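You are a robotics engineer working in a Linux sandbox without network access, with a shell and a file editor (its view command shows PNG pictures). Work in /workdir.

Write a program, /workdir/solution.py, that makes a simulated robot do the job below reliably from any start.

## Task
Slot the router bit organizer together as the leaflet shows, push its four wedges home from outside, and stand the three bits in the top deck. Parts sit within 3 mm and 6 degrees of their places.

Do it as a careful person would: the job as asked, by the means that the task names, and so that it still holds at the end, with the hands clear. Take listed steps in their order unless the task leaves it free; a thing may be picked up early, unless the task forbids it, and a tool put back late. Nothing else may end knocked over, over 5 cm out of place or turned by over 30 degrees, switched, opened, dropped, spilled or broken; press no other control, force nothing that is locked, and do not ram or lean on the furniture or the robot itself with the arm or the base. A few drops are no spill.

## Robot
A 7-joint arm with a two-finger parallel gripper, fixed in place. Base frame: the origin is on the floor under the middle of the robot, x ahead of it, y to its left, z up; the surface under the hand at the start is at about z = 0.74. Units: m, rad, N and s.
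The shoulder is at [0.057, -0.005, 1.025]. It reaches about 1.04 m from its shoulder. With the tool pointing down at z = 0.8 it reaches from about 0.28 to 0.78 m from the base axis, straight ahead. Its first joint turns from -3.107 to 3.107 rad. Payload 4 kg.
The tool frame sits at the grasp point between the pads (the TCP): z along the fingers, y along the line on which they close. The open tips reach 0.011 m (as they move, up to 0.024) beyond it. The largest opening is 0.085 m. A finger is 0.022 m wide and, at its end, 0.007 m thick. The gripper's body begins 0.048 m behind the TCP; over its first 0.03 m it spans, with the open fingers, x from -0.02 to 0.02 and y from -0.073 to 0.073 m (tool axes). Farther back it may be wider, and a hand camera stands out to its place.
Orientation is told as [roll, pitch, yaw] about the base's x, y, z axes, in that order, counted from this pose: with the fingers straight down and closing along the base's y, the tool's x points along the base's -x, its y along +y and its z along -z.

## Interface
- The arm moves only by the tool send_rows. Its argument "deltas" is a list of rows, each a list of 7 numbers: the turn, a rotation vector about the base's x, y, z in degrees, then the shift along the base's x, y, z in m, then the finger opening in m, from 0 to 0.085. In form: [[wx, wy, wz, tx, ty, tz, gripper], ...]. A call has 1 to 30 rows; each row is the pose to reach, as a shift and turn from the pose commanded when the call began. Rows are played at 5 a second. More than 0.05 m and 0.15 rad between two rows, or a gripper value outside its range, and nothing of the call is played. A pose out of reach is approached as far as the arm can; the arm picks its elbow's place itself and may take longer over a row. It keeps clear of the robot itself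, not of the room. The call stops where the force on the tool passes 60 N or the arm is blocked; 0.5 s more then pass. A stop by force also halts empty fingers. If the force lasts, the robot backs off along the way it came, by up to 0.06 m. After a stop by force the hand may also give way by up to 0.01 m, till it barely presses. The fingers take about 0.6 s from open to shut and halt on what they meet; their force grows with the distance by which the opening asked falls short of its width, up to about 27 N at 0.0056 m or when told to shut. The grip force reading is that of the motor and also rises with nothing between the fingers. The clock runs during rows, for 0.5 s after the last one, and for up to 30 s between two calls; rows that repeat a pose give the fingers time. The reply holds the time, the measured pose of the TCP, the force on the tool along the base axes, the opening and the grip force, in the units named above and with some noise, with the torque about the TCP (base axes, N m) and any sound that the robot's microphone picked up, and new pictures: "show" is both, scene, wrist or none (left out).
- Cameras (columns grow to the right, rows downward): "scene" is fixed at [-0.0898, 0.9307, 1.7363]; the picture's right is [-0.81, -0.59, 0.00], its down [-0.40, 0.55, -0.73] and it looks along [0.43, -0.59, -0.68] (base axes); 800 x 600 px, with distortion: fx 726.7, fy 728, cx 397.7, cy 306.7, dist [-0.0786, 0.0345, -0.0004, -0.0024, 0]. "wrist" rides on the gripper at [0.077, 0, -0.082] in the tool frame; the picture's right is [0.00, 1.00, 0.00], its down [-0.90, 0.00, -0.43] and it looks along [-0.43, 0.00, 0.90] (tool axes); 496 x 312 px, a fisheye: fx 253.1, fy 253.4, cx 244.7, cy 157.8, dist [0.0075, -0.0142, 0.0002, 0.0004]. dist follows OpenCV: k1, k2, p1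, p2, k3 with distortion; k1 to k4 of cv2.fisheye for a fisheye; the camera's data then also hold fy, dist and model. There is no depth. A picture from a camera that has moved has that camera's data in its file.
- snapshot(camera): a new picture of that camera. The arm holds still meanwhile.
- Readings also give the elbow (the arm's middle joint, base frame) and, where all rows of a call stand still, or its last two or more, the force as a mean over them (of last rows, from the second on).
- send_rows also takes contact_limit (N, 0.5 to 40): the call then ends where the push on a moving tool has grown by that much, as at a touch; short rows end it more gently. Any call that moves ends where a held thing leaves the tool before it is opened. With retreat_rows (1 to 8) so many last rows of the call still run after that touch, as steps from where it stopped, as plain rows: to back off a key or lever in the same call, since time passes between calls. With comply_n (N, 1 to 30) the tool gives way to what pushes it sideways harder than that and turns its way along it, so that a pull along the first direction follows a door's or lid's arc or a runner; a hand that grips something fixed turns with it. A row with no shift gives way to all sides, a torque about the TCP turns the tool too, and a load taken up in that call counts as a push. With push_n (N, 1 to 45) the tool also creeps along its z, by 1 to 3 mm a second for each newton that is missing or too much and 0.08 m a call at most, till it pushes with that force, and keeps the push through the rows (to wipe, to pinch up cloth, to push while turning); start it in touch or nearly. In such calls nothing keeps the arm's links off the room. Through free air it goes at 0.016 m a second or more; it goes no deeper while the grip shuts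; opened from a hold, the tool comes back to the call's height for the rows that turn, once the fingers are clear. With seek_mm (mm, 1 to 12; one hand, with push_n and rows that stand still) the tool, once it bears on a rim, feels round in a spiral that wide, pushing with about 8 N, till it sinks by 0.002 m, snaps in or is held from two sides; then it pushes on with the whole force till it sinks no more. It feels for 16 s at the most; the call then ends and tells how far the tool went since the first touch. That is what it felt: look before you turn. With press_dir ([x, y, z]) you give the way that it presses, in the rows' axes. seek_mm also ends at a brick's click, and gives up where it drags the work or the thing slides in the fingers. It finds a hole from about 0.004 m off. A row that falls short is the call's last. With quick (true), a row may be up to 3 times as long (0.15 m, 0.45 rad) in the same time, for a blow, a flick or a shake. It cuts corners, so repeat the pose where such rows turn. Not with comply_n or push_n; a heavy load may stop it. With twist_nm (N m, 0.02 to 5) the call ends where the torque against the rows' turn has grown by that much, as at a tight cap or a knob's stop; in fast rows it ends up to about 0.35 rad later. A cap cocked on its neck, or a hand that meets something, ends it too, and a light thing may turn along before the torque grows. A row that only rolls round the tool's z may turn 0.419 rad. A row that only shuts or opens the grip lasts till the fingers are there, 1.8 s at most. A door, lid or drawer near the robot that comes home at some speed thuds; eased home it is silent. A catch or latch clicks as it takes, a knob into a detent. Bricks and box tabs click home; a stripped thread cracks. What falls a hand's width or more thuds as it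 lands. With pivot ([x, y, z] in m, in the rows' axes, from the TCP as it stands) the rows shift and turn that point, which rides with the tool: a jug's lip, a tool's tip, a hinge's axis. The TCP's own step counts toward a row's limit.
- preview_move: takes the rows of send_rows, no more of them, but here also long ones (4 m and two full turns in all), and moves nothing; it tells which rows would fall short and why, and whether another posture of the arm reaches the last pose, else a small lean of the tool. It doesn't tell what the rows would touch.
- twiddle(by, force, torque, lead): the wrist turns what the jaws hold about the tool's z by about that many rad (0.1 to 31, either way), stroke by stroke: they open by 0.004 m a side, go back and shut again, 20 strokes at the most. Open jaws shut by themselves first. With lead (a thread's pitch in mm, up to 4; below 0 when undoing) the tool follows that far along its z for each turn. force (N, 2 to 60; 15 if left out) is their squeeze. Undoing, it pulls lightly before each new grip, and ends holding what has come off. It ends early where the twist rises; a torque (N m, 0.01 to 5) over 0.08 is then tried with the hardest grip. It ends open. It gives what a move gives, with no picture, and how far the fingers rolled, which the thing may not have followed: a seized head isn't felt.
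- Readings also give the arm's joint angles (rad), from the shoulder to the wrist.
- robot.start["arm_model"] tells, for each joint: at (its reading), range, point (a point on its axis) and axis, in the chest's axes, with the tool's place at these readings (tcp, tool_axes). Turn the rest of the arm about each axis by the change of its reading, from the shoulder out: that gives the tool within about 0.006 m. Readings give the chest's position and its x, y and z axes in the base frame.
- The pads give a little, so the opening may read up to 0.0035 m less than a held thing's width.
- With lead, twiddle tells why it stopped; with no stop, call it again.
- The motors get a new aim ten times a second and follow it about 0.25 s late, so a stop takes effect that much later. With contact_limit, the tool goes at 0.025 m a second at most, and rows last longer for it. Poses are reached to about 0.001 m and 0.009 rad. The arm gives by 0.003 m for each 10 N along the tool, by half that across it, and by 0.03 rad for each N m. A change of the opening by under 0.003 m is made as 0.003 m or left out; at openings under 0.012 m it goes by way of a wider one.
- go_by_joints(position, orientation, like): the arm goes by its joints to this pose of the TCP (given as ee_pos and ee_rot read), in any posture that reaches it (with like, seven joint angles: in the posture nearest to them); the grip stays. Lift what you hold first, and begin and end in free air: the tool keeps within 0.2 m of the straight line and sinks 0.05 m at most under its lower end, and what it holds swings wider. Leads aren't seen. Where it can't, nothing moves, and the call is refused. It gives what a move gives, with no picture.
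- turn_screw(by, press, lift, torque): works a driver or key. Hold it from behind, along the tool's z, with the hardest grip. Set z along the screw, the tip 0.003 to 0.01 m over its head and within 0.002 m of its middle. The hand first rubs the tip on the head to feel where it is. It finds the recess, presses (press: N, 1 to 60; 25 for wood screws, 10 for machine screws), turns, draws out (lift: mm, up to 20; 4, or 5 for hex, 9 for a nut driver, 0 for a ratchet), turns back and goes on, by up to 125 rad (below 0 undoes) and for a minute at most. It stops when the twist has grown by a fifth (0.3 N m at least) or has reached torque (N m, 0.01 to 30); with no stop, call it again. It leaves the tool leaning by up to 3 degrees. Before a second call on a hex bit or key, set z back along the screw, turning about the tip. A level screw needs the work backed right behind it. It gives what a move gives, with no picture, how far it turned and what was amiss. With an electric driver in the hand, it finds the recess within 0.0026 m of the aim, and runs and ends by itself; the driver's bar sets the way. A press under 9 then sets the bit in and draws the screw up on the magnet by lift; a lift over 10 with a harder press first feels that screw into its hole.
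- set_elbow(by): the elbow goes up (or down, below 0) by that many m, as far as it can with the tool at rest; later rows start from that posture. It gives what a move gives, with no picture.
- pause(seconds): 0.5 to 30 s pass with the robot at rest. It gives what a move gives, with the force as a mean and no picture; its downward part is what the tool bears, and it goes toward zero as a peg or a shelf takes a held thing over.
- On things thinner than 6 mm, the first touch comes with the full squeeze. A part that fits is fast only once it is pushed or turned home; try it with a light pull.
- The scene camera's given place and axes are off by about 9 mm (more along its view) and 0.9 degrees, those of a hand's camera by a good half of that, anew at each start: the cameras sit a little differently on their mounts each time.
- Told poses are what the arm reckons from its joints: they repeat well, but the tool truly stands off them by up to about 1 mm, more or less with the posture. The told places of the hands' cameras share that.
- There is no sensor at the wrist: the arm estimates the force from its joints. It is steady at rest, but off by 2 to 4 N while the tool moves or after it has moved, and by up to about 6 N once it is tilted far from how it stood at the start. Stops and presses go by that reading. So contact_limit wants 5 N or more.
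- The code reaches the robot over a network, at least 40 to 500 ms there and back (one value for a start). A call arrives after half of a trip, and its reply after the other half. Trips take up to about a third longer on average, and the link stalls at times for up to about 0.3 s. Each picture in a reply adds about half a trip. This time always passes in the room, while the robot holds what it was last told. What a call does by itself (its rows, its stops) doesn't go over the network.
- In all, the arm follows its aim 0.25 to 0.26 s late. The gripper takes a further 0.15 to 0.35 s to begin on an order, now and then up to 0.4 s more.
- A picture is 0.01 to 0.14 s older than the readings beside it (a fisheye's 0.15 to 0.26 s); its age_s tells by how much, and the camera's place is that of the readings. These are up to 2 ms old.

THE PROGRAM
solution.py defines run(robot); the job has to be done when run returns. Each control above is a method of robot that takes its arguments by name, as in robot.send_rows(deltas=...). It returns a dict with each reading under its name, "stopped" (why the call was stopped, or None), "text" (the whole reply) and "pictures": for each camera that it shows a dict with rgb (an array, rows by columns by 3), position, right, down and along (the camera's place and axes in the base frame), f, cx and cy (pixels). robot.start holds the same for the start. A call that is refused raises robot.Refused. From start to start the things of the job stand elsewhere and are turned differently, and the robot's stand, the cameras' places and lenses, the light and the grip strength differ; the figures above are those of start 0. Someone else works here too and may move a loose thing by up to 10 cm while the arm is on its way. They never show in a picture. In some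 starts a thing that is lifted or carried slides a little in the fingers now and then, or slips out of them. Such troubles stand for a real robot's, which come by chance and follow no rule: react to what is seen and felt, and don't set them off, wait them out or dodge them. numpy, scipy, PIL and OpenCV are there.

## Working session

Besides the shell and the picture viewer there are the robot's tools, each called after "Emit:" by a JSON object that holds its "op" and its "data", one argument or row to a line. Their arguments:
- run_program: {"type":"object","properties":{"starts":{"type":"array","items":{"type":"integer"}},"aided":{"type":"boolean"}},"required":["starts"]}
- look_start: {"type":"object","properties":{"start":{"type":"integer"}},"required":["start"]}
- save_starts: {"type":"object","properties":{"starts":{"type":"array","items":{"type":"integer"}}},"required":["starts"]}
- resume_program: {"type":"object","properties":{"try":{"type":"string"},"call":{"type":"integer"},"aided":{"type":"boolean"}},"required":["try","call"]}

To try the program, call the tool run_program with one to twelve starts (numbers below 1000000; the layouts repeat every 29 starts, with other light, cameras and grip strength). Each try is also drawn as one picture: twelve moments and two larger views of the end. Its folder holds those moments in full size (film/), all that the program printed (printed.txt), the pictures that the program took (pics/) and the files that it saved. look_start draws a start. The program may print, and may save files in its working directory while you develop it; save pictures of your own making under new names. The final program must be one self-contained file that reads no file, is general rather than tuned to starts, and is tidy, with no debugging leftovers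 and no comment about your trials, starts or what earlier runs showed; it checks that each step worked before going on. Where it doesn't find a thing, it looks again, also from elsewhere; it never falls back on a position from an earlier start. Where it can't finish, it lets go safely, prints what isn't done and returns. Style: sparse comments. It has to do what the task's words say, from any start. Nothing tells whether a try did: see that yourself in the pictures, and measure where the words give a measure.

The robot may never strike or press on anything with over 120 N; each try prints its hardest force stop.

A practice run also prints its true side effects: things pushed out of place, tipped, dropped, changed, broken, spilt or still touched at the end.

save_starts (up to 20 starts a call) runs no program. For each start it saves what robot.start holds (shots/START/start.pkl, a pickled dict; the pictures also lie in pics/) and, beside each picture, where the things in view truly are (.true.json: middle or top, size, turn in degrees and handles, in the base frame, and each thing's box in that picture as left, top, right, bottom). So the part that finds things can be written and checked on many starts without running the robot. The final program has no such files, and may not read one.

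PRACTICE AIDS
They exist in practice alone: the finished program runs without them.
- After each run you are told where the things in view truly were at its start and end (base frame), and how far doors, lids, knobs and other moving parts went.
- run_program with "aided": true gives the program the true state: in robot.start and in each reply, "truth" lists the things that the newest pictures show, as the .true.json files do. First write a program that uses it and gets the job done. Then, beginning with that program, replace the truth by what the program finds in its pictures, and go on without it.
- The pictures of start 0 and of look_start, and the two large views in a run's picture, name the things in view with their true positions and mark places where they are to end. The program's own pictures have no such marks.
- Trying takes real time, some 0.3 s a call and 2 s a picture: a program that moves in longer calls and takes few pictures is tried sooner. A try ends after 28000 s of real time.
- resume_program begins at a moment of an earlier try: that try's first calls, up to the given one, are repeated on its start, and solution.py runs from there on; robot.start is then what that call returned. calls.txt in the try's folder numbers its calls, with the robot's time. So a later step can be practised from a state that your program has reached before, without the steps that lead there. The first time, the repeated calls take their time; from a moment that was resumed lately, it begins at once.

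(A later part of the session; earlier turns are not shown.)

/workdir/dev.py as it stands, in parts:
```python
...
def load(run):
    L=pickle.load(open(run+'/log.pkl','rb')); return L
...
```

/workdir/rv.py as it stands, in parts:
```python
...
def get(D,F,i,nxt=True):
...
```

```bash
cd /workdir && cat src/e_parts.py src/f_find.py src/f_hunt.py
```

```text
# ---------------------------------------------------------------- the kit (mm)

TABLE = 0.74
CHEEK_X, RAIL_Y = 75.0, -52.75
POSTS = [(-28.4, 36.0), (31.0, 70.0)]


def peg(middle, width, foot, end):
    """Outline of a chamfered tenon or post, from its foot round its end and back."""
    side = np.sign(end - foot)
    half = [(width / 2, foot), (width / 2, end - 2 * side), (width / 2 - 2, end)]
    return [(middle + side * y, z) for y, z in half] + [(middle - side * y, z) for y, z in half[::-1]]


def notch(middle, edge, depth):
    side = np.sign(edge - depth)
    return [(middle + side * y, z) for y, z in [(6.5, edge), (6.5, depth), (-6.5, depth), (-6.5, edge)]]


SHANK = Turned([(0, 0), (4, 0), (4, 28), (0, 28)])
SHAPES = {
    'floor': [Prism(rectangle(0, 0, 218, 148, 8),
                    [rectangle(x, y, 13, 25) for x in (-CHEEK_X, CHEEK_X) for y in (-32, 32)], (0, 1, 2), -12, 0)],
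    'cheek': [Prism([(-69.5, 0), *peg(-32, 24, 0, -11), *peg(32, 24, 0, -11), (61.5, 0), (61.5, 70),
                     *peg(31, 26, 70, 100), (1.6, 70), (1.6, 36), *peg(-28.4, 26, 36, 66), *notch(RAIL_Y, 36, 18),
                     (-69.5, 36)], [rectangle(y, z + 16.2, 13, 9.8) for y, z in POSTS], (1, 2, 0), -6, 6)],
    'rail': [Prism([(-100, 0), *notch(-CHEEK_X, 0, 17.5), *notch(CHEEK_X, 0, 17.5), (100, 0), (100, 35), (-100, 35)],
                   [], (0, 2, 1), -6, 6)],
    'deck': [Prism(rectangle(0, 0, 208, 46, 5), [rectangle(x, 0, 13, 27) for x in (-CHEEK_X, CHEEK_X)]
                   + [circle(x, 0, 4.5) for x in (-42, 0, 42)], (0, 1, 2), 0, 12)],
    'wedge': [Prism([(-21.6, 0), (21.6, 0), (21.6, 20), (4.3, 20), (4.3, 8.8), (-8, 8.7), (-21.6, 5.8)],
                    [], (0, 2, 1), -5.8, 5.8, spacing=2)],
    'red bit': [SHANK, Turned([(0, 27.8), (12.5, 27.8), (12.5, 44), (0, 44)])],
    'yellow bit': [SHANK, Turned([(0, 27.5), (9.4, 27.5), (9.4, 40.4), (1, 50), (0, 50)])],
    'blue bit': [SHANK, Turned([(0, 27.5), (7.9, 27.5), (7.9, 44), (7.3, 46.8), (5.6, 49.4), (3, 51), (0, 51.6)])],
    'rack': [Prism(rectangle(0, 0, 110, 181), [], (0, 1, 2), 0, 14, spacing=5)],
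    'block': [Prism(rectangle(0, 0, 166, 32), [], (0, 1, 2), 0, 30, spacing=4)],
    'leaflet': [Prism([(-96, 2), (54, 2), (54, 264)], [], (1, 2, 0), -210, 210, spacing=8)],
}


def part(kind, T=None):
    return Body(kind, SHAPES[kind], T)


BITS = ['red bit', 'yellow bit', 'blue bit']
HALF_TURNS = [np.eye(4), turn(EZ, np.pi)]
SYMMETRIES = {'rail': HALF_TURNS, 'deck': HALF_TURNS + [T @ shift(z=12 * MM) @ turn(EX, np.pi) for T in HALF_TURNS],
              **{bit: [turn(EZ, a * DEG) for a in range(0, 360, 15)] for bit in BITS}}


class Slot:
    """A part's place on the floor plate, the way it goes in and the parts it bears on.

    `rims` tells how far short of its place the part can be caught, and across which axes it must then be moved.
    """

    def __init__(self, name, kind, position, rims, parents=(), yaw=0.0, way=-EZ, seat=0.0, left=0.0):
        self.name, self.kind, self.parents = name, kind, parents
        self.place = flat(*np.array(position) * MM, yaw)
        self.rims = [(depth * MM, np.array(axes)) for depth, *axes in rims]
        self.way, self.travel, self.seat = np.array(way, float), self.rims[0][0], seat * MM
        self.left, self.body = left * MM, None


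def leaflet_steps():
    """The slots in the leaflet's order; those of one step may go in any order."""
    cheeks = [Slot(f'{side} cheek', 'cheek', (x, 0, 0), [(11, EX)]) for side, x in (('left', -CHEEK_X), ('right', CHEEK_X))]
    rail = Slot('rail', 'rail', (0, RAIL_Y, 0.5), [(35.5, EX), (18, EY)], cheeks)
    levels = list(zip(('lower', 'top'), POSTS))
    decks = [Slot(f'{level} deck', 'deck', (0, y, z), [(30, EX)], cheeks) for level, (y, z) in levels]
    wedges = [[Slot(f'{level} wedge of the {cheek.name}', 'wedge', (side * (CHEEK_X + 2), y, z + 12), [(26, EY)],
                    [cheek], yaw=(side < 0) * np.pi, way=-side * EX, left=15) for cheek, side in zip(cheeks, (-1, 1))]
              for level, (y, z) in levels]
    bits = [Slot(kind, kind, (x, POSTS[1][0], POSTS[1][1] + 12 - 28), [(28, EX, EY)], decks[1:], seat=28)
            for kind, x in zip(BITS, (-42, 0, 42))]
    return [cheeks, [rail], decks[:1], decks[1:], *wedges, bits]


# ---------------------------------------------------------------- finding things by colour

# Redness, yellowness and brightness, as log ratios to the green bench top.
PALE = (0.08, 0.48), (-0.25, 0.5), (0.08, 9)
BROWN = (0.27, 0.68), (0.1, 0.65), (-9, 0.55)
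COLOURS = {
    'bench': ((-0.15, 0.09), (-0.1, 0.1), (-0.8, 9)),
    'floor': PALE, 'deck': PALE, 'rack': BROWN, 'block': BROWN,
    'leaflet': ((0.08, 0.6), (-0.25, 0.6), (-0.6, 9)),
    'rail': ((0.48, 1.0), (0.06, 0.65), (-9, 9)),
    'wedge': ((0.22, 0.7), (-0.07, 0.28), (-9, 0.1)),
    'red bit': ((0.55, 9), (-0.4, 0.1), (-9, 9)),
    'yellow bit': ((0.1, 0.7), (0.55, 9), (-9, 9)),
    'blue bit': ((-9, 0.12), (-9, -0.3), (-9, 9)),
}
QUARTER = np.pi / 2
UPRIGHT, UPSIDE_DOWN = np.eye(4), turn(EX, np.pi)
ON_SIDES = [turn(EX, QUARTER), turn(EX, -QUARTER)]
RESTS = {'cheek': [UPRIGHT, turn(EY, QUARTER), turn(EY, -QUARTER)], 'deck': [UPRIGHT, ON_SIDES[0]],
         'rail': [UPRIGHT, ON_SIDES[0], UPSIDE_DOWN], 'wedge': [UPRIGHT, *ON_SIDES, UPSIDE_DOWN],
         'red bit': [UPRIGHT, ON_SIDES[0], UPSIDE_DOWN], 'yellow bit': [UPRIGHT, ON_SIDES[0]],
         'blue bit': [UPRIGHT, ON_SIDES[0]]}


def bench_colour(view):
    """The colour of the green bench top in this picture, if enough of it shows."""
    red, green, blue = np.moveaxis(view.smooth, -1, 0)
    likely = (green > red) & (green > blue) & (green * green > 1.14 * red * blue) & (green > 50)
    return np.median(view.smooth[likely], 0) if likely.mean() > 0.04 else None


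def tints(view, bench):
    red, green, blue = np.moveaxis(np.log((view.smooth + 4) / (bench + 4)), -1, 0)
    return red - green, green - blue, green


def membership(view, kind):
    grades = [np.minimum(value - low, high - value) for value, (low, high) in zip(view.tints, COLOURS[kind])]
    return (0.5 + np.min(grades, 0) / 0.08).clip(0, 1).astype(np.float32)


def silhouette(view, body):
    if view.sights is None:
        rows, columns = view.rgb.shape[:2]
        view.sights = view.rays(np.stack(np.meshgrid(np.arange(columns), np.arange(rows)), -1)) @ view.pose[:3, :3]
    camera = view.pose
    middle = apply(inverse(camera), body.middle)
    distance = np.linalg.norm(middle)
    mask = view.sights @ middle > np.sqrt(max(distance ** 2 - body.radius ** 2, 0))
    mask[mask] = body.hides(apply(camera, view.sights[mask] * (distance + body.radius)), camera[:3, 3])
    return mask


def grown(mask, pixels):
    return cv2.dilate(mask.astype(np.uint8), cv2.getStructuringElement(cv2.MORPH_ELLIPSE, (2 * pixels + 1,) * 2)) > 0


def evidence(view, kind, known):
    """How well each pixel has the kind's colour; NaN where the hand or a known body is seen."""
    image = membership(view, kind)
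    hidden = np.zeros(image.shape, bool)
    for body in [*view.covers, *known]:
        key = id(body.solids[0]), body.pose.tobytes(), view.mount.tobytes()
        if key not in view.masks:
            view.masks[key] = ndimage.binary_fill_holes(silhouette(view, body))
        hidden |= view.masks[key]
    image[grown(hidden, 2)] = np.nan
    return image


def painted(body):
    """The portion that has the kind's colour."""
    return Body(body.kind, body.solids[1:], body.pose) if body.kind in BITS else body


def overlap(body, views, images):
    """Intersection over union of the body's silhouettes with the coloured areas there."""
    both = either = 0.0
    for view, image in zip(views, images):
        mask = silhouette(view, painted(body))
        if mask.any():
            inside = image[mask]
            around = image[grown(mask, int(np.clip(np.sqrt(mask.sum()) / 3, 3, 9))) & ~mask]
            both += np.nansum(inside)
            either += np.isfinite(inside).sum() + np.nansum(around)
    return (both + 7) / (either + 10)


class Plan:
    """A grid over part of the bench, onto which the views are laid at chosen heights."""

    def __init__(self, low, high, cell):
        self.cell = cell
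        self.xy = np.stack(np.meshgrid(np.arange(low[0], high[0], cell), np.arange(low[1], high[1], cell)), -1)

    def cropped(self, area, *maps):
        """The plan, an area and more maps on it, cut down to that area with a border."""
        window = ndimage.find_objects(grown(area, 25).astype(int))[0]
        xy = self.xy[window]
        return Plan(xy[0, 0], xy[-1, -1] + self.cell / 2, self.cell), area[window], *(m[window] for m in maps)

    def mosaic(self, views, images, z):
        points = np.dstack([self.xy, np.full(self.xy.shape[:2], z)])
        total, count = np.zeros((2, *self.xy.shape[:2]), np.float32)
        for view, image in zip(views, images):
            uv = view.project(points)
            value = np.where(view.within(uv), view.sample(uv, image), np.nan)
            total += np.nan_to_num(value)
            count += np.isfinite(value)
        return total / (count + 0.2)

    def stencil(self, xy, reach):
        """Positive on a cross-section, negative on a band around it."""
        size = int(reach / self.cell) + 6
        mask = np.zeros((2 * size + 1,) * 2, np.uint8)
        cells = np.round(xy / self.cell).astype(int) + size
        mask[cells[:, 1], cells[:, 0]] = 1
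        mask = ndimage.binary_fill_holes(cv2.morphologyEx(mask, cv2.MORPH_CLOSE, np.ones((5, 5), np.uint8)))
        band = grown(mask, 4) & ~grown(mask, 1)
        return (mask / mask.sum() - 0.7 * band / band.sum()).astype(np.float32)

    def guesses(self, body, views, images, ground, allowed):
        """Likely poses of a body that rests on the ground as it is turned now, with their scores."""
        cloud = painted(body).cloud
        if body.kind == 'leaflet':
            cloud = cloud[cloud[:, 1] < -0.04] * [1, 1, 0]
        seat = -np.r_[(cloud.min(0) + cloud.max(0))[:2] / 2, body.cloud[:, 2].min()]
        cloud = cloud + seat
        cloud[:, :2] *= 1 - self.cell / 2 / cloud.max(0)[:2]
        low, high = cloud[:, 2].min(), cloud[:, 2].max()
        levels = [high] if high - low < 0.015 else low + (high - low) * np.array([0.15, 0.5, 0.85])
        reach = np.linalg.norm(cloud[:, :2], axis=1).max()
        layers = [(self.mosaic(views, images, ground + z), self.stencil(cloud[np.abs(cloud[:, 2] - z) < 0.005, :2], reach))
                  for z in levels]
        yaws = np.linspace(0, 360, 2 * int(np.clip(reach / self.cell * 1.5, 6, 45)), endpoint=False)
        scores = np.zeros((len(yaws), *allowed.shape), np.float32)
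        for k, yaw in enumerate(yaws):
            for mosaic, stencil in layers:
                spin = cv2.getRotationMatrix2D((len(stencil) // 2,) * 2, -yaw, 1)
                scores[k] += cv2.filter2D(mosaic, -1, cv2.warpAffine(stencil, spin, stencil.shape),
                                          borderType=cv2.BORDER_CONSTANT) * allowed / len(layers)
        best = scores.max(0)
        peaks = np.argwhere((best == ndimage.maximum_filter(best, int(min(reach, 0.03) / self.cell) * 2 + 1)) & (best > 0.15))
        return [(best[i, j], flat(*self.xy[i, j], ground, yaws[scores[:, i, j].argmax()] * DEG), shift(*seat) @ body.pose)
                for i, j in peaks]


def resting(body, lift=1.5 * MM, tilt=2 * DEG):
    """Prior spreads of a body that lies on something level."""
    up = body.pose[2, :3] ** 2
    return np.r_[np.sqrt(up * lift ** 2 + (1 - up) * (8 * MM) ** 2), np.sqrt(up * (8 * DEG) ** 2 + (1 - up) * tilt ** 2)]


def rate(body, views, images, known, reaches=(6, 4, 2.5, 1.5)):
    """Fit the body where it is guessed and tell how well edges and colours bear it out."""
    fit = Fit([body], [resting(body)], views, known, reaches=reaches)
    return fit.matched.sum() / (fit.sighted.sum() + 4) * overlap(body, views, images)


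def search(body, views, known, plan, allowed, spots, grounds):
    """The body's best rated pose at each of the likeliest spots, best first."""
    masked = [other for other in known if len(grounds) == 1 or other.kind in (body.kind, 'leaflet')]
    images = [evidence(view, body.kind, masked) for view in views]
    guesses = [guess for rest in RESTS.get(body.kind, [UPRIGHT]) for ground in grounds
               for guess in plan.guesses(body.at(rest), views, images, ground, allowed)]
    guesses.sort(key=lambda guess: -guess[0])
    found = []
    while guesses and len(found) < spots:
        top, centre, _ = guesses[0]
        here = [np.linalg.norm((place - centre)[:2, 3]) < 0.022 for _, place, _ in guesses]
        trials = [body.at(place @ turn(EZ, yaw) @ rest) for score, place, rest in itertools.compress(guesses, here)
                  if score > 0.55 * top for yaw in headings(body.at(rest))]
        found.append(best_of(trials, views, images, known))
        guesses = [guess for guess, near in zip(guesses, here) if not near]
    return sorted(found, key=lambda pair: -pair[0])


def headings(body):
    """The turns that a coloured patch doesn't tell apart."""
    upright = abs(body.pose[2, 2]) > 0.9
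    if body.kind in BITS:
        return [0] if upright else np.arange(8) * np.pi / 4
    return [0] if body.kind in ('floor', 'deck', 'block') else [0, np.pi]


def best_of(trials, views, images, known):
    return max(((rate(trial, views, images, known), trial) for trial in trials), key=lambda pair: pair[0])


def bench_area(green):
    labels, _ = ndimage.label(ndimage.binary_opening(green, iterations=2))
    sizes = np.bincount(labels.ravel())
    cells = np.argwhere(green & (labels > 0) & (sizes[labels] > 0.1 * sizes[1:].max()))[:, ::-1]
    return cv2.fillConvexPoly(np.zeros(green.shape, np.uint8), cv2.convexHull(cells.astype(np.int32)), 1) > 0


def level_spin(body):
    """Turn a bit about its own axis so that its x is level."""
    if body.kind in BITS:
        up = body.pose[2, :3]
        angle = np.arctan2(-up[0], up[1]) if abs(up[2]) < 0.9 else -heading(body.pose) * np.sign(up[2])
        body.pose = body.pose @ turn(EZ, angle)


def lookalikes(body):
    """The poses that a body may have been taken for from afar."""
    turns = [turn(EX, k * QUARTER) @ T for T in HALF_TURNS for k in range(4)][1:]
    turns = {'wedge': turns, 'rail': turns[:3], 'cheek': [], 'deck': []}.get(body.kind, [UPSIDE_DOWN])
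    pivot = pose((painted(body).low + painted(body).high) / 2)
    others = [body.at(body.pose @ pivot @ T @ inverse(pivot)) for T in turns]
    return [shift(z=body.cloud[:, 2].min() - other.cloud[:, 2].min()) @ other.pose for other in others]


# ---------------------------------------------------------------- finding a fallen part, however it lies

class EdgeMap:
    """A view's edge pixels, each as its ray and the plane through the camera that holds the edge."""

    def __init__(self, view):
        self.view, self.eye = view, view.pose[:3, 3]
        slopes = np.stack([cv2.Sobel(cv2.GaussianBlur(view.smooth, (0, 0), 0.7), -1, *d) for d in ((1, 0), (0, 1))])
        channel = (slopes ** 2).sum(0).argmax(-1)
        slopes = np.take_along_axis(slopes, channel[None, ..., None], -1)[..., 0]
        edges = cv2.Canny(*slopes.astype(np.int16), 16, 30, L2gradient=True) > 0
        edges &= ~grown(silhouette(view, view.covers[0]), 4)
        edges[0, 0] = True
        uv = np.argwhere(edges)[:, ::-1].astype(float)
        self.rays = view.rays(uv)
        self.planes = unit(np.cross(self.rays, view.rays(uv + unit(slopes[::-1, edges].T) * [1, -1])))
        gaps, nearest = ndimage.distance_transform_edt(~edges, return_indices=True)
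        self.gaps, self.nearest = gaps.astype(np.float32), (np.cumsum(edges).reshape(edges.shape) - 1)[tuple(nearest)]

    def meet(self, points):
        """For each point, whether it's in the picture, how close an edge passes, and that edge's plane."""
        uv = self.view.project(points)
        inside = self.view.within(uv)
        columns, rows = np.moveaxis(np.round(uv * inside[..., None]).astype(int), -1, 0)
        planes = self.planes[self.nearest[rows, columns]]
        miss = ((points - self.eye) * planes).sum(-1)
        return inside, inside * (self.gaps[rows, columns] < 2) * np.exp(-(miss / (1.2 * MM)) ** 2), planes


def edges_in_space(views, known, around, radius):
    """Points and directions of the edges on which the views agree, apart from those of known bodies."""
    maps, found = [EdgeMap(view) for view in views], [np.zeros((0, 6))]
    heights = TABLE + np.arange(-1.5, 150, 1.5) * MM
    for own in maps:
        steep = own.rays[:, 2] < -0.5
        rays, planes = own.rays[steep][::2], own.planes[steep][::2]
        points = own.eye + rays[:, None] * ((heights - own.eye[2]) / rays[:, 2:])[..., None]
        near = np.linalg.norm(points[:, 20, :2] - around[:2], axis=1) < radius
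        points, planes = points[near], planes[near]
        sighted, votes = np.zeros((2, *points.shape[:2]))
        moments = np.zeros((*points.shape, 3)) + planes[:, None, :, None] * planes[:, None, None, :]
        for other in maps:
            if other is not own and len(points):
                inside, weight, normal = other.meet(points)
                sighted, votes = sighted + inside, votes + weight
                moments += weight[..., None, None] * normal[..., :, None] * normal[..., None, :]
        likely = votes > 1.1
        values, vectors = np.linalg.eigh(moments[likely])
        scores, directions = np.zeros(votes.shape), np.zeros(points.shape)
        scores[likely] = (votes[likely] - 25 * values[:, 0]) / np.sqrt(sighted[likely]) * (values[:, 1] > 0.03)
        directions[likely] = vectors[..., 0]
        best = np.arange(len(points)), scores.argmax(1)
        found.append(np.c_[points[best], directions[best]][scores[best] > 0.7])
    found = np.vstack(found)
    found = found[np.unique(np.round(found[:, :3] / (3 * MM)), axis=0, return_index=True)[1]]
    strange = cKDTree(np.vstack([body.cloud for body in known])).query(found[:, :3])[0] > 5 * MM
    found = found[strange & (found[:, 2] > TABLE + 6 * MM)]
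    if len(found) < 8:
        return np.zeros((2, 0, 3))
    _, near = cKDTree(found[:, :3]).query(found[:, :3], 8)
    steps = found[near, :3] - found[:, None, :3]
    inline = ((np.abs((found[near, 3:] * found[:, None, 3:]).sum(-1)) > 0.95) & (np.linalg.norm(steps, axis=-1) < 0.01)
              & (np.linalg.norm(np.cross(steps, found[:, None, 3:]), axis=-1) < 2 * MM))
    found = found[inline.sum(1) > 2]
    return found[:, :3], found[:, 3:]


def along(point, direction):
    """A frame at the point with its z along the direction."""
    x = unit(np.cross(direction, np.eye(3)[np.abs(direction).argmin()]))
    return pose(point, np.c_[x, np.cross(direction, x), direction])


def settle(T, model, tree, points, directions):
    """Draw a pose onto the edges in space; how many of them it then explains, and the pose."""
    for reach in (7, 6, 4, 3, 2.5, 2):
        local = apply(inverse(T), points)
        distance, k = tree.query(local, distance_upper_bound=(reach + 1) * MM)
        near = np.isfinite(distance)
        near[near] = np.abs((directions[near] @ T[:3, :3] * model.tangents[k[near]]).sum(1)) > 0.9
        local, k = local[near], k[near]
        across = np.eye(3) - model.tangents[k, :, None] * model.tangents[k, None, :]
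        J = np.concatenate([across, np.cross(local[:, None], across)], -1).reshape(-1, 6)
        miss = (across @ (local - model.points[k])[..., None]).ravel()
        T = T @ twist(np.linalg.solve(J.T @ J + np.diag([0.5] * 3 + [5e-4] * 3), J.T @ miss))
    return len(set(k)), T


def hunt(body, views, known, around, radius):
    """The pose of a flat part that best explains the strange edges in the views, with its rating."""
    points, directions = edges_in_space(views, known, around, radius)
    model, dice, cell = body.solids[0], np.random.default_rng(0), 4 * MM
    tree, size = cKDTree(model.points), int(2 * body.radius / cell) + 3
    holds = np.array([turn(EZ, angle) @ inverse(along(point, sign * tangent)) for angle in np.arange(48) * np.pi / 24
                      for point, tangent in zip(model.points[::2], model.tangents[::2]) for sign in (1, -1)])
    probes = model.points[dice.permutation(len(model.points))[:70]]

    def cells(xyz):
        return (np.round(xyz / cell).astype(int).clip(-size, size) + size) @ (2 * size + 1) ** np.arange(3)

    probed = cells(probes @ holds[:, :3, :3].transpose(0, 2, 1) + holds[:, None, :3, 3])
    blur = (CORNERS - 0.5) * cell
    trials = []
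    for seed in dice.permutation(len(points))[:250]:
        frame = along(points[seed], directions[seed])
        grid = np.zeros((2 * size + 1) ** 3, np.uint8)
        grid[cells(apply(inverse(frame), points)[:, None] + blur)] = 1
        trials.append(settle(frame @ holds[grid[probed].sum(1).argmax()], model, tree, points, directions))
    rivals = []
    for _, T in sorted(trials, key=lambda pair: -pair[0]):
        trial = body.at(T)
        if len(rivals) < 12 and trial.cloud[:, 2].min() > TABLE - 4 * MM and all(moved(T, r.pose, body) > 0.005 for r in rivals):
            rivals.append(trial)
    fits = [Fit([trial], [np.repeat([3 * MM, 3 * DEG], 3)], views, known, reaches=(4, 2.5, 1.5)) for trial in rivals]
    return max([(0, body)] + [(fit.mean(fit.clarity, 100), fit.bodies[0]) for fit in fits], key=lambda pair: pair[0])
```

```bash
cd /workdir && cat src/a_base.py src/d_fit.py; cat hook.py; cat lg.sh; ls runs | tail -12
```

```text
import itertools

import cv2
import numpy as np
from scipy import ndimage
from scipy.spatial import cKDTree

MM = 1e-3
DEG = np.pi / 180
EX, EY, EZ = np.eye(3)
CORNERS = np.array(list(itertools.product((0, 1), repeat=3)))


# ---------------------------------------------------------------- poses

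def rotation(vector):
    return cv2.Rodrigues(np.array(vector, float))[0]


def rotvec(matrix):
    return cv2.Rodrigues(np.ascontiguousarray(matrix[:3, :3]))[0].ravel()


def pose(position=(0, 0, 0), matrix=None):
    T = np.eye(4)
    T[:3, 3] = position
    if matrix is not None:
        T[:3, :3] = matrix
    return T


def turn(axis, angle):
    return pose(matrix=rotation(np.asarray(axis) * angle))


def shift(x=0.0, y=0.0, z=0.0):
    return pose((x, y, z))


def flat(x, y, z, yaw):
    return pose((x, y, z), rotation(EZ * yaw))


def inverse(T):
    return np.linalg.inv(T)


def apply(T, points):
    return np.asarray(points) @ T[:3, :3].T + T[:3, 3]


def twist(six):
    return pose(six[:3], rotation(six[3:6]))


def untwist(T):
    return np.r_[T[:3, 3], rotvec(T)]


def heading(T):
    return np.arctan2(T[1, 0], T[0, 0])


def wrap(angle):
    return (angle + np.pi) % (2 * np.pi) - np.pi


def unit(v):
    return v / (np.linalg.norm(v, axis=-1, keepdims=True) + 1e-12)


def apart(A, B):
    """Distance and angle between two poses."""
    six = untwist(inverse(A) @ B)
    return np.linalg.norm(six[:3]), np.linalg.norm(six[3:])


# ---------------------------------------------------------------- fitting shapes to edges

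class Body:
    def __init__(self, kind, solids, T=None):
        self.kind, self.solids = kind, solids
        self.pose = np.eye(4) if T is None else T
        corners = np.vstack([s.corners for s in solids])
        self.low, self.high = corners.min(0), corners.max(0)

    @property
    def middle(self):
        return apply(self.pose, (self.low + self.high) / 2)

    @property
    def radius(self):
        return np.linalg.norm(self.high - self.low) / 2

    @property
    def cloud(self):
        return apply(self.pose, np.vstack([s.cloud for s in self.solids]))

    def at(self, T):
        return Body(self.kind, self.solids, T)

    def hides(self, points, eye):
        sight = unit(points - eye)
        near = np.linalg.norm(np.cross(sight, self.middle - eye), axis=1) < self.radius
        hit = np.zeros(len(points), bool)
        if near.any():
            back = inverse(self.pose)
            local, eye = apply(back, points[near]), apply(back, eye)
            hit[near] = np.any([s.hides(local, eye) for s in self.solids], 0)
        return hit


def moved(A, B, body):
    """How far the body's farthest corner lies between two of its poses."""
    corners = np.array([body.low, body.high])[CORNERS, [0, 1, 2]]
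    if body.kind in BITS:
        corners = corners * EZ
    return np.linalg.norm(apply(A, corners) - apply(B, corners), axis=1).max()


def group(bodies):
    """One rigid body in the frame of the first."""
    back = inverse(bodies[0].pose)
    return Body(bodies[0].kind, [Placed(s, back @ b.pose) for b in bodies for s in b.solids], bodies[0].pose)


def unhidden(view, points, others):
    seen = view.within(view.project(points))
    eye = view.pose[:3, 3]
    for other in [*others, *view.covers]:
        if seen.any():
            seen[seen] = ~other.hides(points[seen], eye)
    return seen


def outline(body, view, others=()):
    """The body's visible edge points (own frame), their pixels and the edges' normals in the picture."""
    eye = apply(inverse(body.pose), view.pose[:3, 3])
    points, tangents = (np.concatenate(c) for c in zip(*[s.edges(eye) for s in body.solids]))
    seen = unhidden(view, apply(body.pose, points), [body] + [o for o in others if o is not body])
    points, tangents = points[seen], tangents[seen]
    uv = view.project(apply(body.pose, points))
    along = view.project(apply(body.pose, points + tangents * MM)) - uv
    length = np.linalg.norm(along, axis=1)
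    keep = length > 0.3 * np.median(length) if len(length) else length > 0
    return points[keep], uv[keep], unit(along[keep])[:, ::-1] * [1, -1]


def room_between(uv, normals):
    """For each edge point, how far off the next parallel edge runs (px)."""
    _, near = cKDTree(uv).query(uv, min(14, len(uv)))
    offset = uv[near] - uv[:, None]
    across = np.abs((offset * normals[:, None]).sum(-1))
    parallel = np.abs((normals[near] * normals[:, None]).sum(-1)) > 0.9
    beside = (np.linalg.norm(offset, axis=-1) ** 2 - across ** 2 < 16) & (across > 0.4)
    return np.where(parallel & beside, across, 20).min(1)


def edge_profiles(view, uv, normals, reach):
    """Strength of the picture's edges along each normal, and their step in brightness."""
    offsets = np.arange(-reach - 1, reach + 1.01, 0.5)
    line = uv[:, None] + offsets[None, :, None] * normals[:, None]
    side = normals[:, None, ::-1] * [1, -1]
    colour = sum(view.sample(line + side * s) for s in (-1, 0, 1)) / 3
    slope = colour[:, 2:] - colour[:, :-2]
    light = slope.mean(-1)
    strength = np.sqrt(light ** 2 + 3 * ((slope - light[..., None]) ** 2).sum(-1))
    return offsets[1:-1], strength, light


def find_edges(view, uv, normals, reach):
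    offsets, strength, light = edge_profiles(view, uv, normals, np.ceil(reach.max() * 2) / 2)
    mid = strength[:, 1:-1]
    off = np.abs(offsets[1:-1]) / reach[:, None]
    peak = (mid >= strength[:, :-2]) & (mid > strength[:, 2:]) & (mid > 2.0) & (off < 1)
    score = np.where(peak, np.sqrt(mid) * np.exp(-off ** 2), 0)
    k, rows = score.argmax(1) + 1, np.arange(len(uv))
    a, b, c = strength[rows, k - 1], strength[rows, k], strength[rows, k + 1]
    offset = offsets[k] + 0.25 * (a - c) / np.minimum(a - 2 * b + c, -1e-6)
    found = score.max(1) > 0
    return np.where(found, offset, 0), np.where(found, b, 0), light[rows, k]


class Fit:
    """Moves bodies, and on request the cameras' mount, until their edges lie on those in the views.

    `spreads` holds each body's prior standard deviations (own frame: shifts, then turns) about its anchor.
    """
    SHAKE = np.r_[[0.25 * MM] * 3, [0.03 * DEG] * 3, 0.4]

    def __init__(self, bodies, spreads, views, others=(), mount_spreads=None, reaches=(5, 3, 2, 1.5), anchors=None):
        self.bodies, self.views, self.others = bodies, views, [*bodies, *others]
        self.first = anchors or [b.pose for b in bodies]
        self.mount = views[0].mount
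        self.first_mount = self.mount.copy()
        self.shaken = np.zeros((len(views), 7))
        self.calibrating = mount_spreads is not None
        self.prior = np.diag(np.r_[np.ravel(spreads), mount_spreads if self.calibrating else np.full(6, 1e-7),
                                   np.tile(self.SHAKE, len(views))] ** -2.0)
        for reach in reaches:
            self._measure(reach)
            for k in range(3):
                self._step(max(0.5, reach / (2.0 + k)))
        self._judge()

    def _camera(self, j):
        return self.views[j].pose @ twist(self.shaken[j])

    def _measure(self, reach):
        self.marks = []
        for (i, body), (j, view) in itertools.product(enumerate(self.bodies), enumerate(self.views)):
            points, uv, normals = outline(body, view, self.others)
            if len(points) < 6:
                continue
            uv, J, index = self._slopes(i, j, points, normals)
            doubt = np.sqrt(J ** 2 @ (1 / np.diag(self.prior)[index[:-1]]))
            offset, strength, light = find_edges(view, uv, normals, np.minimum(reach, 1 + 2.2 * doubt))
            room = room_between(uv, normals)
            noise = np.sqrt(0.3 ** 2 + (2.5 / (strength + 1e-3)) ** 2 + np.where(room < 4.5, room / 2.5, 0) ** 2)
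            # Neighbouring points of one edge share their errors.
            noise = noise * max(1.0, (len(points) / 25) ** 0.35)
            self.marks.append((i, j, points, uv + offset[:, None] * normals, normals, noise, strength,
                               np.tanh(light / 30)))

    def _slopes(self, i, j, points, normals):
        """The points' pixels, how these move along the normals with the unknowns, and which unknowns those are."""
        seat = inverse(self._camera(j)) @ self.bodies[i].pose
        q = apply(seat, points)
        uv = self.views[j].pixels(q)
        slope = np.stack([((self.views[j].pixels(q + e * 1e-5) - uv) * normals).sum(1) / 1e-5 for e in np.eye(3)], 1)
        own = slope @ seat[:3, :3]
        camera = -np.c_[slope, np.cross(q, slope)]
        n = 6 * len(self.bodies)
        index = np.r_[6 * i:6 * i + 6, n:n + 6, n + 6 + 7 * j:n + 13 + 7 * j]
        return uv, np.c_[own, np.cross(points, own), camera, camera], index

    def _misses(self, mark):
        i, j, points, target, normals, _, _, glare = mark
        uv, J, index = self._slopes(i, j, points, normals)
        return ((uv - target) * normals).sum(1) - glare * self.shaken[j, 6], np.c_[J, -glare], index

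    def _step(self, tolerance):
        n = 6 * len(self.bodies)
        state = np.r_[np.ravel([untwist(inverse(T) @ b.pose) for T, b in zip(self.first, self.bodies)]),
                      self.mount - self.first_mount, self.shaken.ravel()]
        H, g = self.prior.copy(), self.prior @ state
        for mark in self.marks:
            miss, J, index = self._misses(mark)
            weight = (1 + (miss / tolerance) ** 2) ** -2 / mark[5] ** 2
            H[np.ix_(index, index)] += J.T @ (J * weight[:, None])
            g[index] += J.T @ (miss * weight)
        scale = np.diag(H) ** -0.5
        change = -scale * np.linalg.solve(H * np.outer(scale, scale), scale * g)
        for i, body in enumerate(self.bodies):
            body.pose = body.pose @ twist(change[6 * i:6 * i + 6])
        if self.calibrating:
            self.mount += change[n:n + 6]
        self.shaken += change[n + 6:].reshape(-1, 7)

    def _judge(self):
        """Per body and view: the edge points in sight, those on a clear edge, and their share.

        `weakest` is that share in the worst direction; `clarity` is its mean over directions, graded by the misses.
        """
        self.sighted, self.matched, self.weakest, self.clarity = np.zeros((4, len(self.bodies), len(self.views)))
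        for mark in self.marks:
            index, normals, strength, miss = mark[:2], mark[4], mark[6], self._misses(mark)[0]
            good = (np.abs(miss) < 1.0) & (strength > 3.5)
            grades = np.exp(-(miss / 0.8) ** 2) * np.minimum(strength / 5, 1)
            shares = [np.linalg.solve(normals.T @ normals + np.eye(2), normals.T * weights @ normals)
                      for weights in (good, grades)]
            self.sighted[index], self.matched[index] = len(good), good.sum()
            self.weakest[index], self.clarity[index] = np.linalg.eigvals(shares[0]).real.min(), shares[1].trace() / 2

    def mean(self, shares, missing=4, views=slice(None)):
        """The first body's shares over the views, as if some more of its points had matched nothing."""
        return (shares * self.sighted)[0, views].sum() / (self.sighted[0, views].sum() + missing)
import pickle, time, traceback, base64, zlib
_log = open('log.txt', 'w'); _looks = []; _states = []
np.set_printoptions(precision=2, suppress=True, linewidth=200)
def _six(v): return np.round(np.r_[np.array(v[:3]) * 1e3, np.array(v[3:6]) / DEG], 2)
_S = dict(clock=0, calls=0, job=None)
def _say(*a): print('%.0f c%d p%d' % (_S['clock'], _S['calls'], len(_looks)), *a, file=_log, flush=True)
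def _state(j):
    return dict(mount=j.mount.tolist(), colour=j.colour.tolist(), floor=j.floor.pose.tolist() if j.floor else None, loose=[(b.kind, b.pose.tolist()) for b in j.loose],
                scenery=[(b.kind, b.pose.tolist()) for b in j.scenery], slots=[s.body.pose.tolist() if s.body else None for s in j.slots],
                held=(j.held.kind, j.seat.tolist()) if j.held else None, aim=j.arm.aim.tolist(), grip=j.arm.grip, calls=_S['calls'], fallen=bool(j.loose and j.fallen is j.loose[-1]),
                area=None if j.area is None else (j.plan.xy[0, 0].tolist(), j.plan.xy[-1, -1].tolist(), *[base64.b64encode(zlib.compress(m.tobytes())).decode() for m in (j.area, j.bare)]))
def _restore(j, s):
    j.mount[:] = s['mount']; j.colour = np.array(s['colour']); j.floor = part('floor', np.array(s['floor']))
    j.loose = [part(k, np.array(T)) for k, T in s['loose']]; j.scenery = [part(k, np.array(T)) for k, T in s['scenery']]
    for sl, T in zip(j.slots, s['slots']): sl.body = None if T is None else part(sl.kind, np.array(T))
    j.fallen = j.loose[-1] if s.get('fallen') else None
    j.arm.aim = np.array(s['aim']); j.arm.grip = s['grip']; _S['calls'] = s['calls']
    if s['held']: j.held = part(s['held'][0]); j.seat = np.array(s['held'][1]); j.check_hold()
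    j.plan = Plan(s['area'][0], np.array(s['area'][1]) + .002, .004); j.area, j.bare = [np.frombuffer(zlib.decompress(base64.b64decode(m)), bool).reshape(j.plan.xy.shape[:2]) for m in s['area'][2:]]
class _Robot:
    def __init__(self, r): self._r = r; self.start = r.start; self.Refused = r.Refused
    def __getattr__(self, n):
        def f(**k):
            try: r = getattr(self._r, n)(**k)
            except self.Refused as e: _say('REFUSED', n, str(e)[:200]); raise
            _S['calls'] += 1; _S['clock'] = r.get('clock', _S['clock']); _S['reply'] = r
            if 'truth' in r: _S['truth'] = r['truth']
            if n == 'go_by_joints': _say('  jump', np.array(r['joint angles']))
            t = r.get('text', '')
            if r.get('stopped'): _say('  STOP', str(r['stopped'])[:90], 'F', np.array(r['force']))
            for l in t.split('\n'):
                if any(w in l for w in ('sound', 'short', 'click', 'thud')): _say('  TEXT', l[:200])
            return r
        return f
def _wrap(cls, name, before=None, after=None):
    if not hasattr(cls, name): return
    f = getattr(cls, name)
    def g(self, *a, **k):
        x = before(self, *a, **k) if before else None
        r = f(self, *a, **k)
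        if after: after(self, x, r, *a, **k)
        return r
    setattr(cls, name, g)
_fits = []
_wrap(Fit, '_judge', after=lambda f, x, r: _fits.append(f) or _fits.__delitem__(slice(0, -4)))
_wrap(Job, 'look', after=lambda j, x, v: _looks.append(dict(_state(j), area=None, hand=v.hand, truth=_S.get('truth'), opening=j.arm.opening, clock=_S['clock'])))
_wrap(Job, 'audit', lambda j: _say('AUDIT'))
def _fill0(j, slots, *a): _states.append(_state(j)); _say('FILL', len(_states) - 1, [s.name for s in slots])
_wrap(Job, 'fill', _fill0)
def _take0(j, b, g, *a):
    T = b.pose @ g.seat; _say(' take', b.kind, (b.middle * 1e3).round(), 'cost %.1f lean %.0f open %.0f/%.0f' % (g.cost, np.arccos(-T[2, 2]) / DEG, g.opening * 1e3, g.release * 1e3), 'seat', (g.seat[:3, 3] * 1e3).round(1), '->', g.goal.slot.name if g.goal.slot else 'aside')
_wrap(Job, 'take', _take0, lambda j, x, r, *a: _say(' took', r, 'opening %.1f' % (j.arm.opening * 1e3)))
_wrap(Job, 'confirm', lambda j, b, *a, **k: b.pose.copy(), lambda j, x, r, b, *a, **k: _say('  confirm', r, _six(untwist(inverse(x) @ b.pose)) if b.kind not in BITS else (b.pose - x)[:3, 3] * 1e3, 'z %.1f' % (b.cloud[:, 2].min() * 1e3)))
#_wrap(Job, 'watch_hold', lambda j, *a: j.seat.copy(), lambda j, x, r, *a: _say('  hold', r, _six(untwist(j.seat @ inverse(x))), _fits[-1].support))
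_wrap(Job, 'track', lambda j, *a, **k: j.floor.pose.copy(), lambda j, x, r, v, focus=(), *a, **k: _say('  track', r, _six(untwist(inverse(x) @ j.floor.pose)), *[_six(untwist(inverse(j.floor.pose @ s.place) @ s.body.pose)) for s in focus if s.body]))
_wrap(Job, 'refind', after=lambda j, x, r, b, *a, **k: _say('  refind', b.kind, r, (b.middle * 1e3).round(), b.pose[2, :3]))
_wrap(Job, 'travel', after=lambda j, x, r, T, *a, **k: (not r) and _say('  TRAVEL FAILED', T[:3, 3]))
_wrap(Job, 'survey', after=lambda j, x, r: _say('survey', _six(j.mount), [b.kind for b in j.bodies]))
Job.note = lambda j, *a, **k: _say('  ', *a, *['%s %s' % (n, np.round(np.array(v) * 1e3, 2)) for n, v in k.items()], 'F', j.arm.force)
_run = run
def run(robot):
    t0 = time.time()
    try:
        if 'RESUME' in globals():
            Job.survey = lambda j: _restore(j, RESUME)
        _run(_Robot(robot))
    except Exception:
        _say(traceback.format_exc()); print(traceback.format_exc()[-200:])
    _say('END real %.0f cpu %.0f' % (time.time() - t0, time.process_time()))
    pickle.dump(dict(looks=_looks, states=_states), open('dev.pkl', 'wb'))
#!/bin/bash
# lg.sh RUN [from] [to] : compact log
sed -n "${2:-1},${3:-\$}p" runs/$1/log.txt | grep -v -e 'jump' -e 'STOP stopped in row .*: the force on the tool changed' | sed -e 's/  */ /g' -e 's/\[ /[/g' -e 's/ \]/]/g' | cut -c1-${W:-170}
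013_start3
013_start4
013_start6
013_start7
014_start10
014_start11
014_start12
014_start14
014_start15
014_start17
014_start25
014_start5
```

```bash
cd /workdir && ./lg.sh 014_start25 | awk '$3>="p62" && $3<="p79" && length($3)==3'
```

```text
314 c168 p63 trk s [0.78 0.78 2.] F [-0.1 -0.3 0.]
314 c168 p63 track True [-0.15 0.41 -0.46 0.08 0.12 0.09] [0.1 0.35 0.05 -0.05 0.18 -0.08]
314 c168 p63 conf s [0.64 0.71 0.8 0.] F [-0.1 -0.3 0.]
314 c168 p63 confirm True [-0.38 0.41 -0.61 0.62 1.48 0.38] z 800.5
314 c168 p63 FILL 11 ['lower wedge of the left cheek', 'lower wedge of the right cheek']
319 c170 p64 trk s [0.82 0.82 2.] F [-0.7 -0.8 1.2]
319 c170 p64 track True [0.04 -0.15 0.54 -0.41 -0.25 0.07] [0.06 0.35 0.04 -0.01 0.1 -0.39]
333 c176 p64 pinch opening 29.6 F [1.9 -0.5 0.8]
336 c178 p64 adopt lower wedge of the left cheek astray 1.37 short -0.4 F [1.1 -0.4 1.]
336 c178 p64 FILL 12 ['lower wedge of the right cheek']
336 c178 p64 take wedge [455. 477. 751.] cost 0.7 lean 4 open 30/24 seat [17.5 0. 27.] -> lower wedge of the right cheek
349 c183 p65 conf s [0.65 0.66 0.92 0.] F [1.1 -0.4 0.4]
349 c183 p65 confirm True [0.28 -0.33 -0.15 -0.07 -0.37 -0.02] z 739.3
351 c185 p66 conf s [0.74 0.71 0.93 0.] F [-0.4 -0.6 0.4]
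351 c185 p66 confirm True [0.16 -0.29 0.14 -1.69 3.29 -0.62] z 740.9
357 c189 p67 conf s [0.48 0.47 0.86 0.] F [1.3 -0.5 3.]
357 c189 p67 confirm True [-0.29 0.05 -0.29 0.15 -0.57 0.27] z 740.4
360 c191 p68 gripped d [0.53 -0.4 -2.37 0.04 0.1 -0.15] s 0.42 F [1.3 -0.6 3.]
361 c192 p68 took True opening 11.6
368 c194 p69 trk s [0.68 0.68 2.] F [0.4 0. 2.5]
368 c194 p69 track True [-0.46 -0.23 0.19 0.11 0.01 -0.16] [-0.01 0.26 0.02 -0.02 0. -0.06]
368 c194 p69 miss astray 19.67 short 38.37 F [0.4 0. 2.5]
370 c196 p70 trk s [0.74 0.74 2.] F [1. 2.5 3.]
370 c196 p70 track True [0.28 0.26 -0.05 -0.04 0.07 -0.16] [-0.03 0.38 -0.04 -0.02 0.01 0.04]
370 c196 p70 miss astray 0.9 short 29.17 F [1. 2.5 3.]
373 c197 p70 push short 11.97 off [11.97 -0.4 0.48] rot [-0.06 -0.19 -0.05] F [1.8 3.3 -0.3]
373 c198 p71 trk s [0.72 0.72 2.] F [1.8 3.3 -0.3]
373 c198 p71 track True [0.06 -0.2 0.08 0.22 -0.05 -0.06] [0.06 0.28 -0.04 0.02 0.01 0.09]
373 c198 p71 miss astray 0.6 short 11.84 F [1.8 3.3 -0.3]
378 c203 p73 trk s [0.83 0.83 2.] F [1.2 0.9 1.5]
378 c203 p73 track True [-0.02 0.04 -0.1 -0.03 -0.08 0.19] [0.08 0.21 0.04 0.03 -0.07 -0.01]
378 c203 p73 conf s [0.65 0.74 0.8 0.] F [1.2 0.9 1.5]
378 c203 p73 confirm True [1.64 -0.78 -3.27 -0.66 -9.02 -0.33] z 795.1
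378 c203 p73 FILL 13 ['lower wedge of the right cheek']
378 c203 p73 take wedge [366. 515. 808.] cost 1.1 lean 2 open 30/24 seat [19.9 0. 28.2] -> lower wedge of the right cheek
381 c205 p74 conf s [0.58 0.65 0.7 0.] F [1.2 -0.2 0.]
381 c205 p74 confirm True [0.26 0.17 0.02 -0.24 0.58 -0.73] z 795.4
383 c207 p75 conf s [0.6 0.67 0.7 0.] F [1.5 -1.2 3.]
383 c207 p75 confirm True [-0.06 -0.2 0.4 -0.17 -0.15 0.54] z 795.7
389 c211 p76 conf s [0.52 0.62 0.7 0.] F [1.3 0.9 2.6]
389 c211 p76 confirm True [0.7 -0.32 1.74 -0.02 0.57 0.78] z 797.7
391 c213 p77 gripped d [0.58 -0.48 -0.82 0.13 0.04 0.27] s 0.53 F [1.5 0.9 2.6]
393 c214 p77 took True opening 11.6
395 c216 p78 trk s [0.17 0.17 27.] F [0.7 0.1 1.9]
395 c216 p78 track False [0. 0. 0. 0. 0. 0.] [0.08 0.21 0.04 0.03 -0.07 -0.01]
```

```bash
cd /workdir && cat > tw.py <<'EOF'
import pickle,sys,numpy as np
d=pickle.load(open(f'runs/{sys.argv[1]}/dev.pkl','rb'))
a,b=int(sys.argv[3]),int(sys.argv[4])
for i in range(a-1,b):
    L=d['looks'][i]
    for t in (L['truth'] or []):
        if sys.argv[2] in t.get('name',''):
            print('p%d'%(i+1), {k:v for k,v in t.items() if k not in('box','size','handles')})
EOF
python tw.py 014_start25 wedge 72 73 | cut -c1-260; python rv.py 014_start25 "[71,72]" 2 1.5
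```

```text
p72 {'name': 'locking wedge', 'centre': [0.366, 0.515, 0.812], 'yaw': 48.0, 'tilt': 0, 'foot_top_z': [0.802, 0.822]}
p72 {'name': 'locking wedge', 'centre': [0.256, 0.39, 0.812], 'yaw': -131.0, 'tilt': 0, 'foot_top_z': [0.802, 0.822]}
p72 {'name': 'locking wedge', 'centre': [0.276, 0.257, 0.75], 'yaw': -160.0, 'tilt': 0, 'foot_top_z': [0.74, 0.76]}
p72 {'name': 'locking wedge', 'centre': [0.511, 0.444, 0.75], 'yaw': -124.0, 'tilt': 0, 'foot_top_z': [0.74, 0.76]}
p73 {'name': 'locking wedge', 'centre': [0.366, 0.515, 0.812], 'yaw': 48.0, 'tilt': 0, 'foot_top_z': [0.802, 0.822]}
p73 {'name': 'locking wedge', 'centre': [0.256, 0.39, 0.812], 'yaw': -131.0, 'tilt': 0, 'foot_top_z': [0.802, 0.822]}
p73 {'name': 'locking wedge', 'centre': [0.276, 0.257, 0.75], 'yaw': -160.0, 'tilt': 0, 'foot_top_z': [0.74, 0.76]}
p73 {'name': 'locking wedge', 'centre': [0.511, 0.444, 0.75], 'yaw': -124.0, 'tilt': 0, 'foot_top_z': [0.74, 0.76]}
```

View /workdir/v/a.jpg

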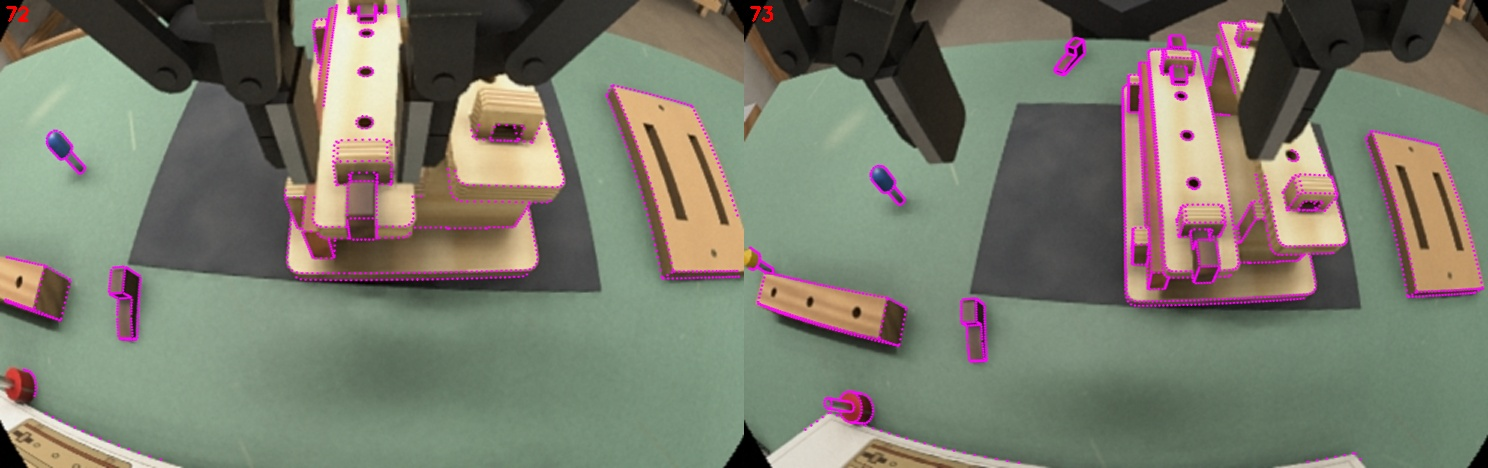

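```bash
cd /workdir && grep -n "FILL" runs/014_start15/log.txt | tail -22 | cut -c1-80 | head -8; ./lg.sh 014_start15 | awk '/FILL 18/{f=1} f' | grep -v -e ' trk ' | sed 's/ F \[.*//' | head -70
```

```text
265:532 c263 p93 FILL 17 ['top wedge of the right cheek']
270:556 c273 p94 FILL 18 ['red bit', 'yellow bit', 'blue bit']
297:594 c295 p103 FILL 19 ['red bit', 'yellow bit', 'blue bit']
299:594 c295 p103 FILL 20 ['red bit', 'blue bit']
326:636 c317 p112 FILL 21 ['red bit', 'blue bit']
328:636 c317 p112 FILL 22 ['blue bit']
337:658 c327 p116 FILL 23 ['blue bit']
348:692 c344 p121 FILL 24 ['blue bit']
556 c273 p94 FILL 18 ['red bit', 'yellow bit', 'blue bit']
556 c273 p94 take yellow bit [482. 235. 768.] cost 0.2 lean 2 open 37/31 seat [0. 0. 54.9] -> yellow bit
560 c275 p95 conf s [0.77 0.88 0.88 0.]
560 c275 p95 confirm True [0.4 1.82 -0.04] z 742.8
563 c277 p96 conf s [0.67 0.71 0.84 0.]
563 c277 p96 confirm True [0.27 0.04 0.25] z 743.1
570 c281 p97 conf s [0.65 0.73 0.86 0.]
570 c281 p97 confirm True [-0.01 -0.3 -0.37] z 742.7
572 c283 p98 gripped d [-0.42 -0.15 0.53 -0.14 -0.25 -0.] s 0.75
574 c284 p98 took True opening 18.9
578 c286 p99 inhand d [0.25 -0. 0.59 0. -0.16 0.] s [0.81 0.81]
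578 c286 p99 track True [-0.05 -0.46 -0.08 -0.03 -0.03 0.05] [0.13 0.02 0.01 -0. 0. -0.05]
578 c286 p99 miss astray 0.8 short 60.06
582 c288 p100 inhand d [0.21 -0. 0.07 0. -0.14 0.] s [0.68 0.68]
582 c288 p100 track True [0.16 -0.09 0.03 -0.01 0.03 0.02] [0.15 0.13 0.06 -0.02 0.02 -0.1]
582 c288 p100 miss astray 0.37 short 31.48
586 c289 p100 push short 1.28 off [0.15 0.36 1.28] rot [-0.13 -0.15 0.17]
586 c290 p101 inhand d [0.22 -0. 0.19 0. 0.1 0.] s [0.56 0.56]
586 c290 p101 track True [0.03 -0.24 -0.04 -0.08 -0.01 -0.06] [0.19 0.1 0.02 -0.06 0.01 -0.14]
586 c290 p101 miss astray 0.56 short 1.4
594 c295 p103 track True [-0.33 0.11 -0.03 0.09 0. 0.] [0.2 0.21 0.02 -0.02 0.02 -0.14]
594 c295 p103 conf s [0.74 0.85 0.8 0.]
594 c295 p103 confirm True [-0.26 0.66 2.02] z 809.8
594 c295 p103 FILL 19 ['red bit', 'yellow bit', 'blue bit']
594 c295 p103 adopt yellow bit astray 1.24 short 2.02
594 c295 p103 FILL 20 ['red bit', 'blue bit']
594 c295 p103 take red bit [768. 237. 763.] cost 0.9 lean 8 open 43/37 seat [-2.7 -0.7 55.8] -> red bit
600 c297 p104 conf s [0.76 0.88 0.87 0.]
600 c297 p104 confirm True [0.37 2.35 -0.02] z 740.9
603 c299 p105 conf s [0.75 0.81 0.88 0.]
603 c299 p105 confirm True [-0.52 -0.37 0.04] z 740.9
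610 c303 p106 conf s [0.81 0.92 0.87 0.]
610 c303 p106 confirm True [-0.22 -0.17 -0.04] z 740.8
612 c305 p107 gripped d [-0.79 0.45 1.31 0.03 0.02 0.01] s 0.62
615 c306 p107 took True opening 24.8
620 c308 p108 inhand d [-0.06 0. 0.09 0. 0.07 0.] s [0.73 0.73]
620 c308 p108 track True [0.12 -0.44 0.17 0.04 -0.02 -0.07] [0.19 0.07 0.01 -0.02 -0.02 -0.1]
620 c308 p108 miss astray 0.2 short 59.9
624 c310 p109 inhand d [-0.14 0. -0.05 0. 0.04 0.] s [0.74 0.74]
624 c310 p109 track True [-0.25 -0.04 0.18 -0.04 -0.04 0.05] [0.18 0.06 0.05 -0.01 -0. -0.01]
624 c310 p109 miss astray 0.43 short 31.21
628 c311 p109 push short 0.92 off [0.14 0.59 0.92] rot [-0.07 0. -0.15]
628 c312 p110 inhand d [-0.05 0. -0.24 0. -0.18 0.] s [0.65 0.65]
628 c312 p110 track True [0.03 0.14 0.06 0.02 0.05 -0.03] [0.15 0.11 0.04 -0. -0.01 -0.07]
628 c312 p110 miss astray 0.43 short 0.82
636 c317 p112 track True [0.15 -0.15 -0.35 -0.04 -0.01 -0.02] [0.15 0.12 -0.05 -0.02 -0.05 -0.1]
636 c317 p112 conf s [0.78 0.9 0.8 0.]
636 c317 p112 confirm True [-0.51 0.41 0.57] z 808.3
636 c317 p112 FILL 21 ['red bit', 'blue bit']
636 c317 p112 adopt red bit astray 0.65 short 0.58
636 c317 p112 FILL 22 ['blue bit']
636 c317 p112 take blue bit [543. 158. 749.] cost 0.2 lean 3 open 34/28 seat [0. 19.2 35.] -> aside
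640 c319 p113 conf s [0.28 0.38 0.36 0.]
640 c319 p113 confirm False [0. 0. 0.] z 740.3
658 c327 p116 track True [1.29 2.43 -0.32 -0.2 0.19 0.08]
658 c327 p116 refind blue bit True [538. 161. 747.] [-0. 1. -0.03]
658 c327 p116 took False opening 85.1
658 c327 p116 FILL 23 ['blue bit']
658 c327 p116 take blue bit [538. 161. 747.] cost 0.3 lean 2 open 34/28 seat [0. 19.1 35.] -> aside
666 c329 p117 conf s [0.61 0.69 0.85 0.]
666 c329 p117 confirm True [-0.01 0.14 -0.35] z 738.1
668 c331 p118 conf s [0.6 0.77 0.8 0.]
668 c331 p118 confirm True [0.01 -0.6 -0.1] z 737.8
675 c335 p119 conf s [0.47 0.64 0.7 0.]
675 c335 p119 confirm True [-0.2 0.3 0.42] z 738.5
678 c337 p120 gripped d [-0.52 0.26 -0.04 -0.03 -0.06 0.05] s 0.46
680 c338 p120 took True opening 15.6
683 c340 p121 inhand d [-0.2 -0. 0.17 0. 0.11 0.] s [0.58 0.58]
692 c344 p121 FILL 24 ['blue bit']
692 c344 p121 take blue bit [548. 68. 748.] cost 0.2 lean 0 open 34/28 seat [0. 19.1 35.] -> aside
```

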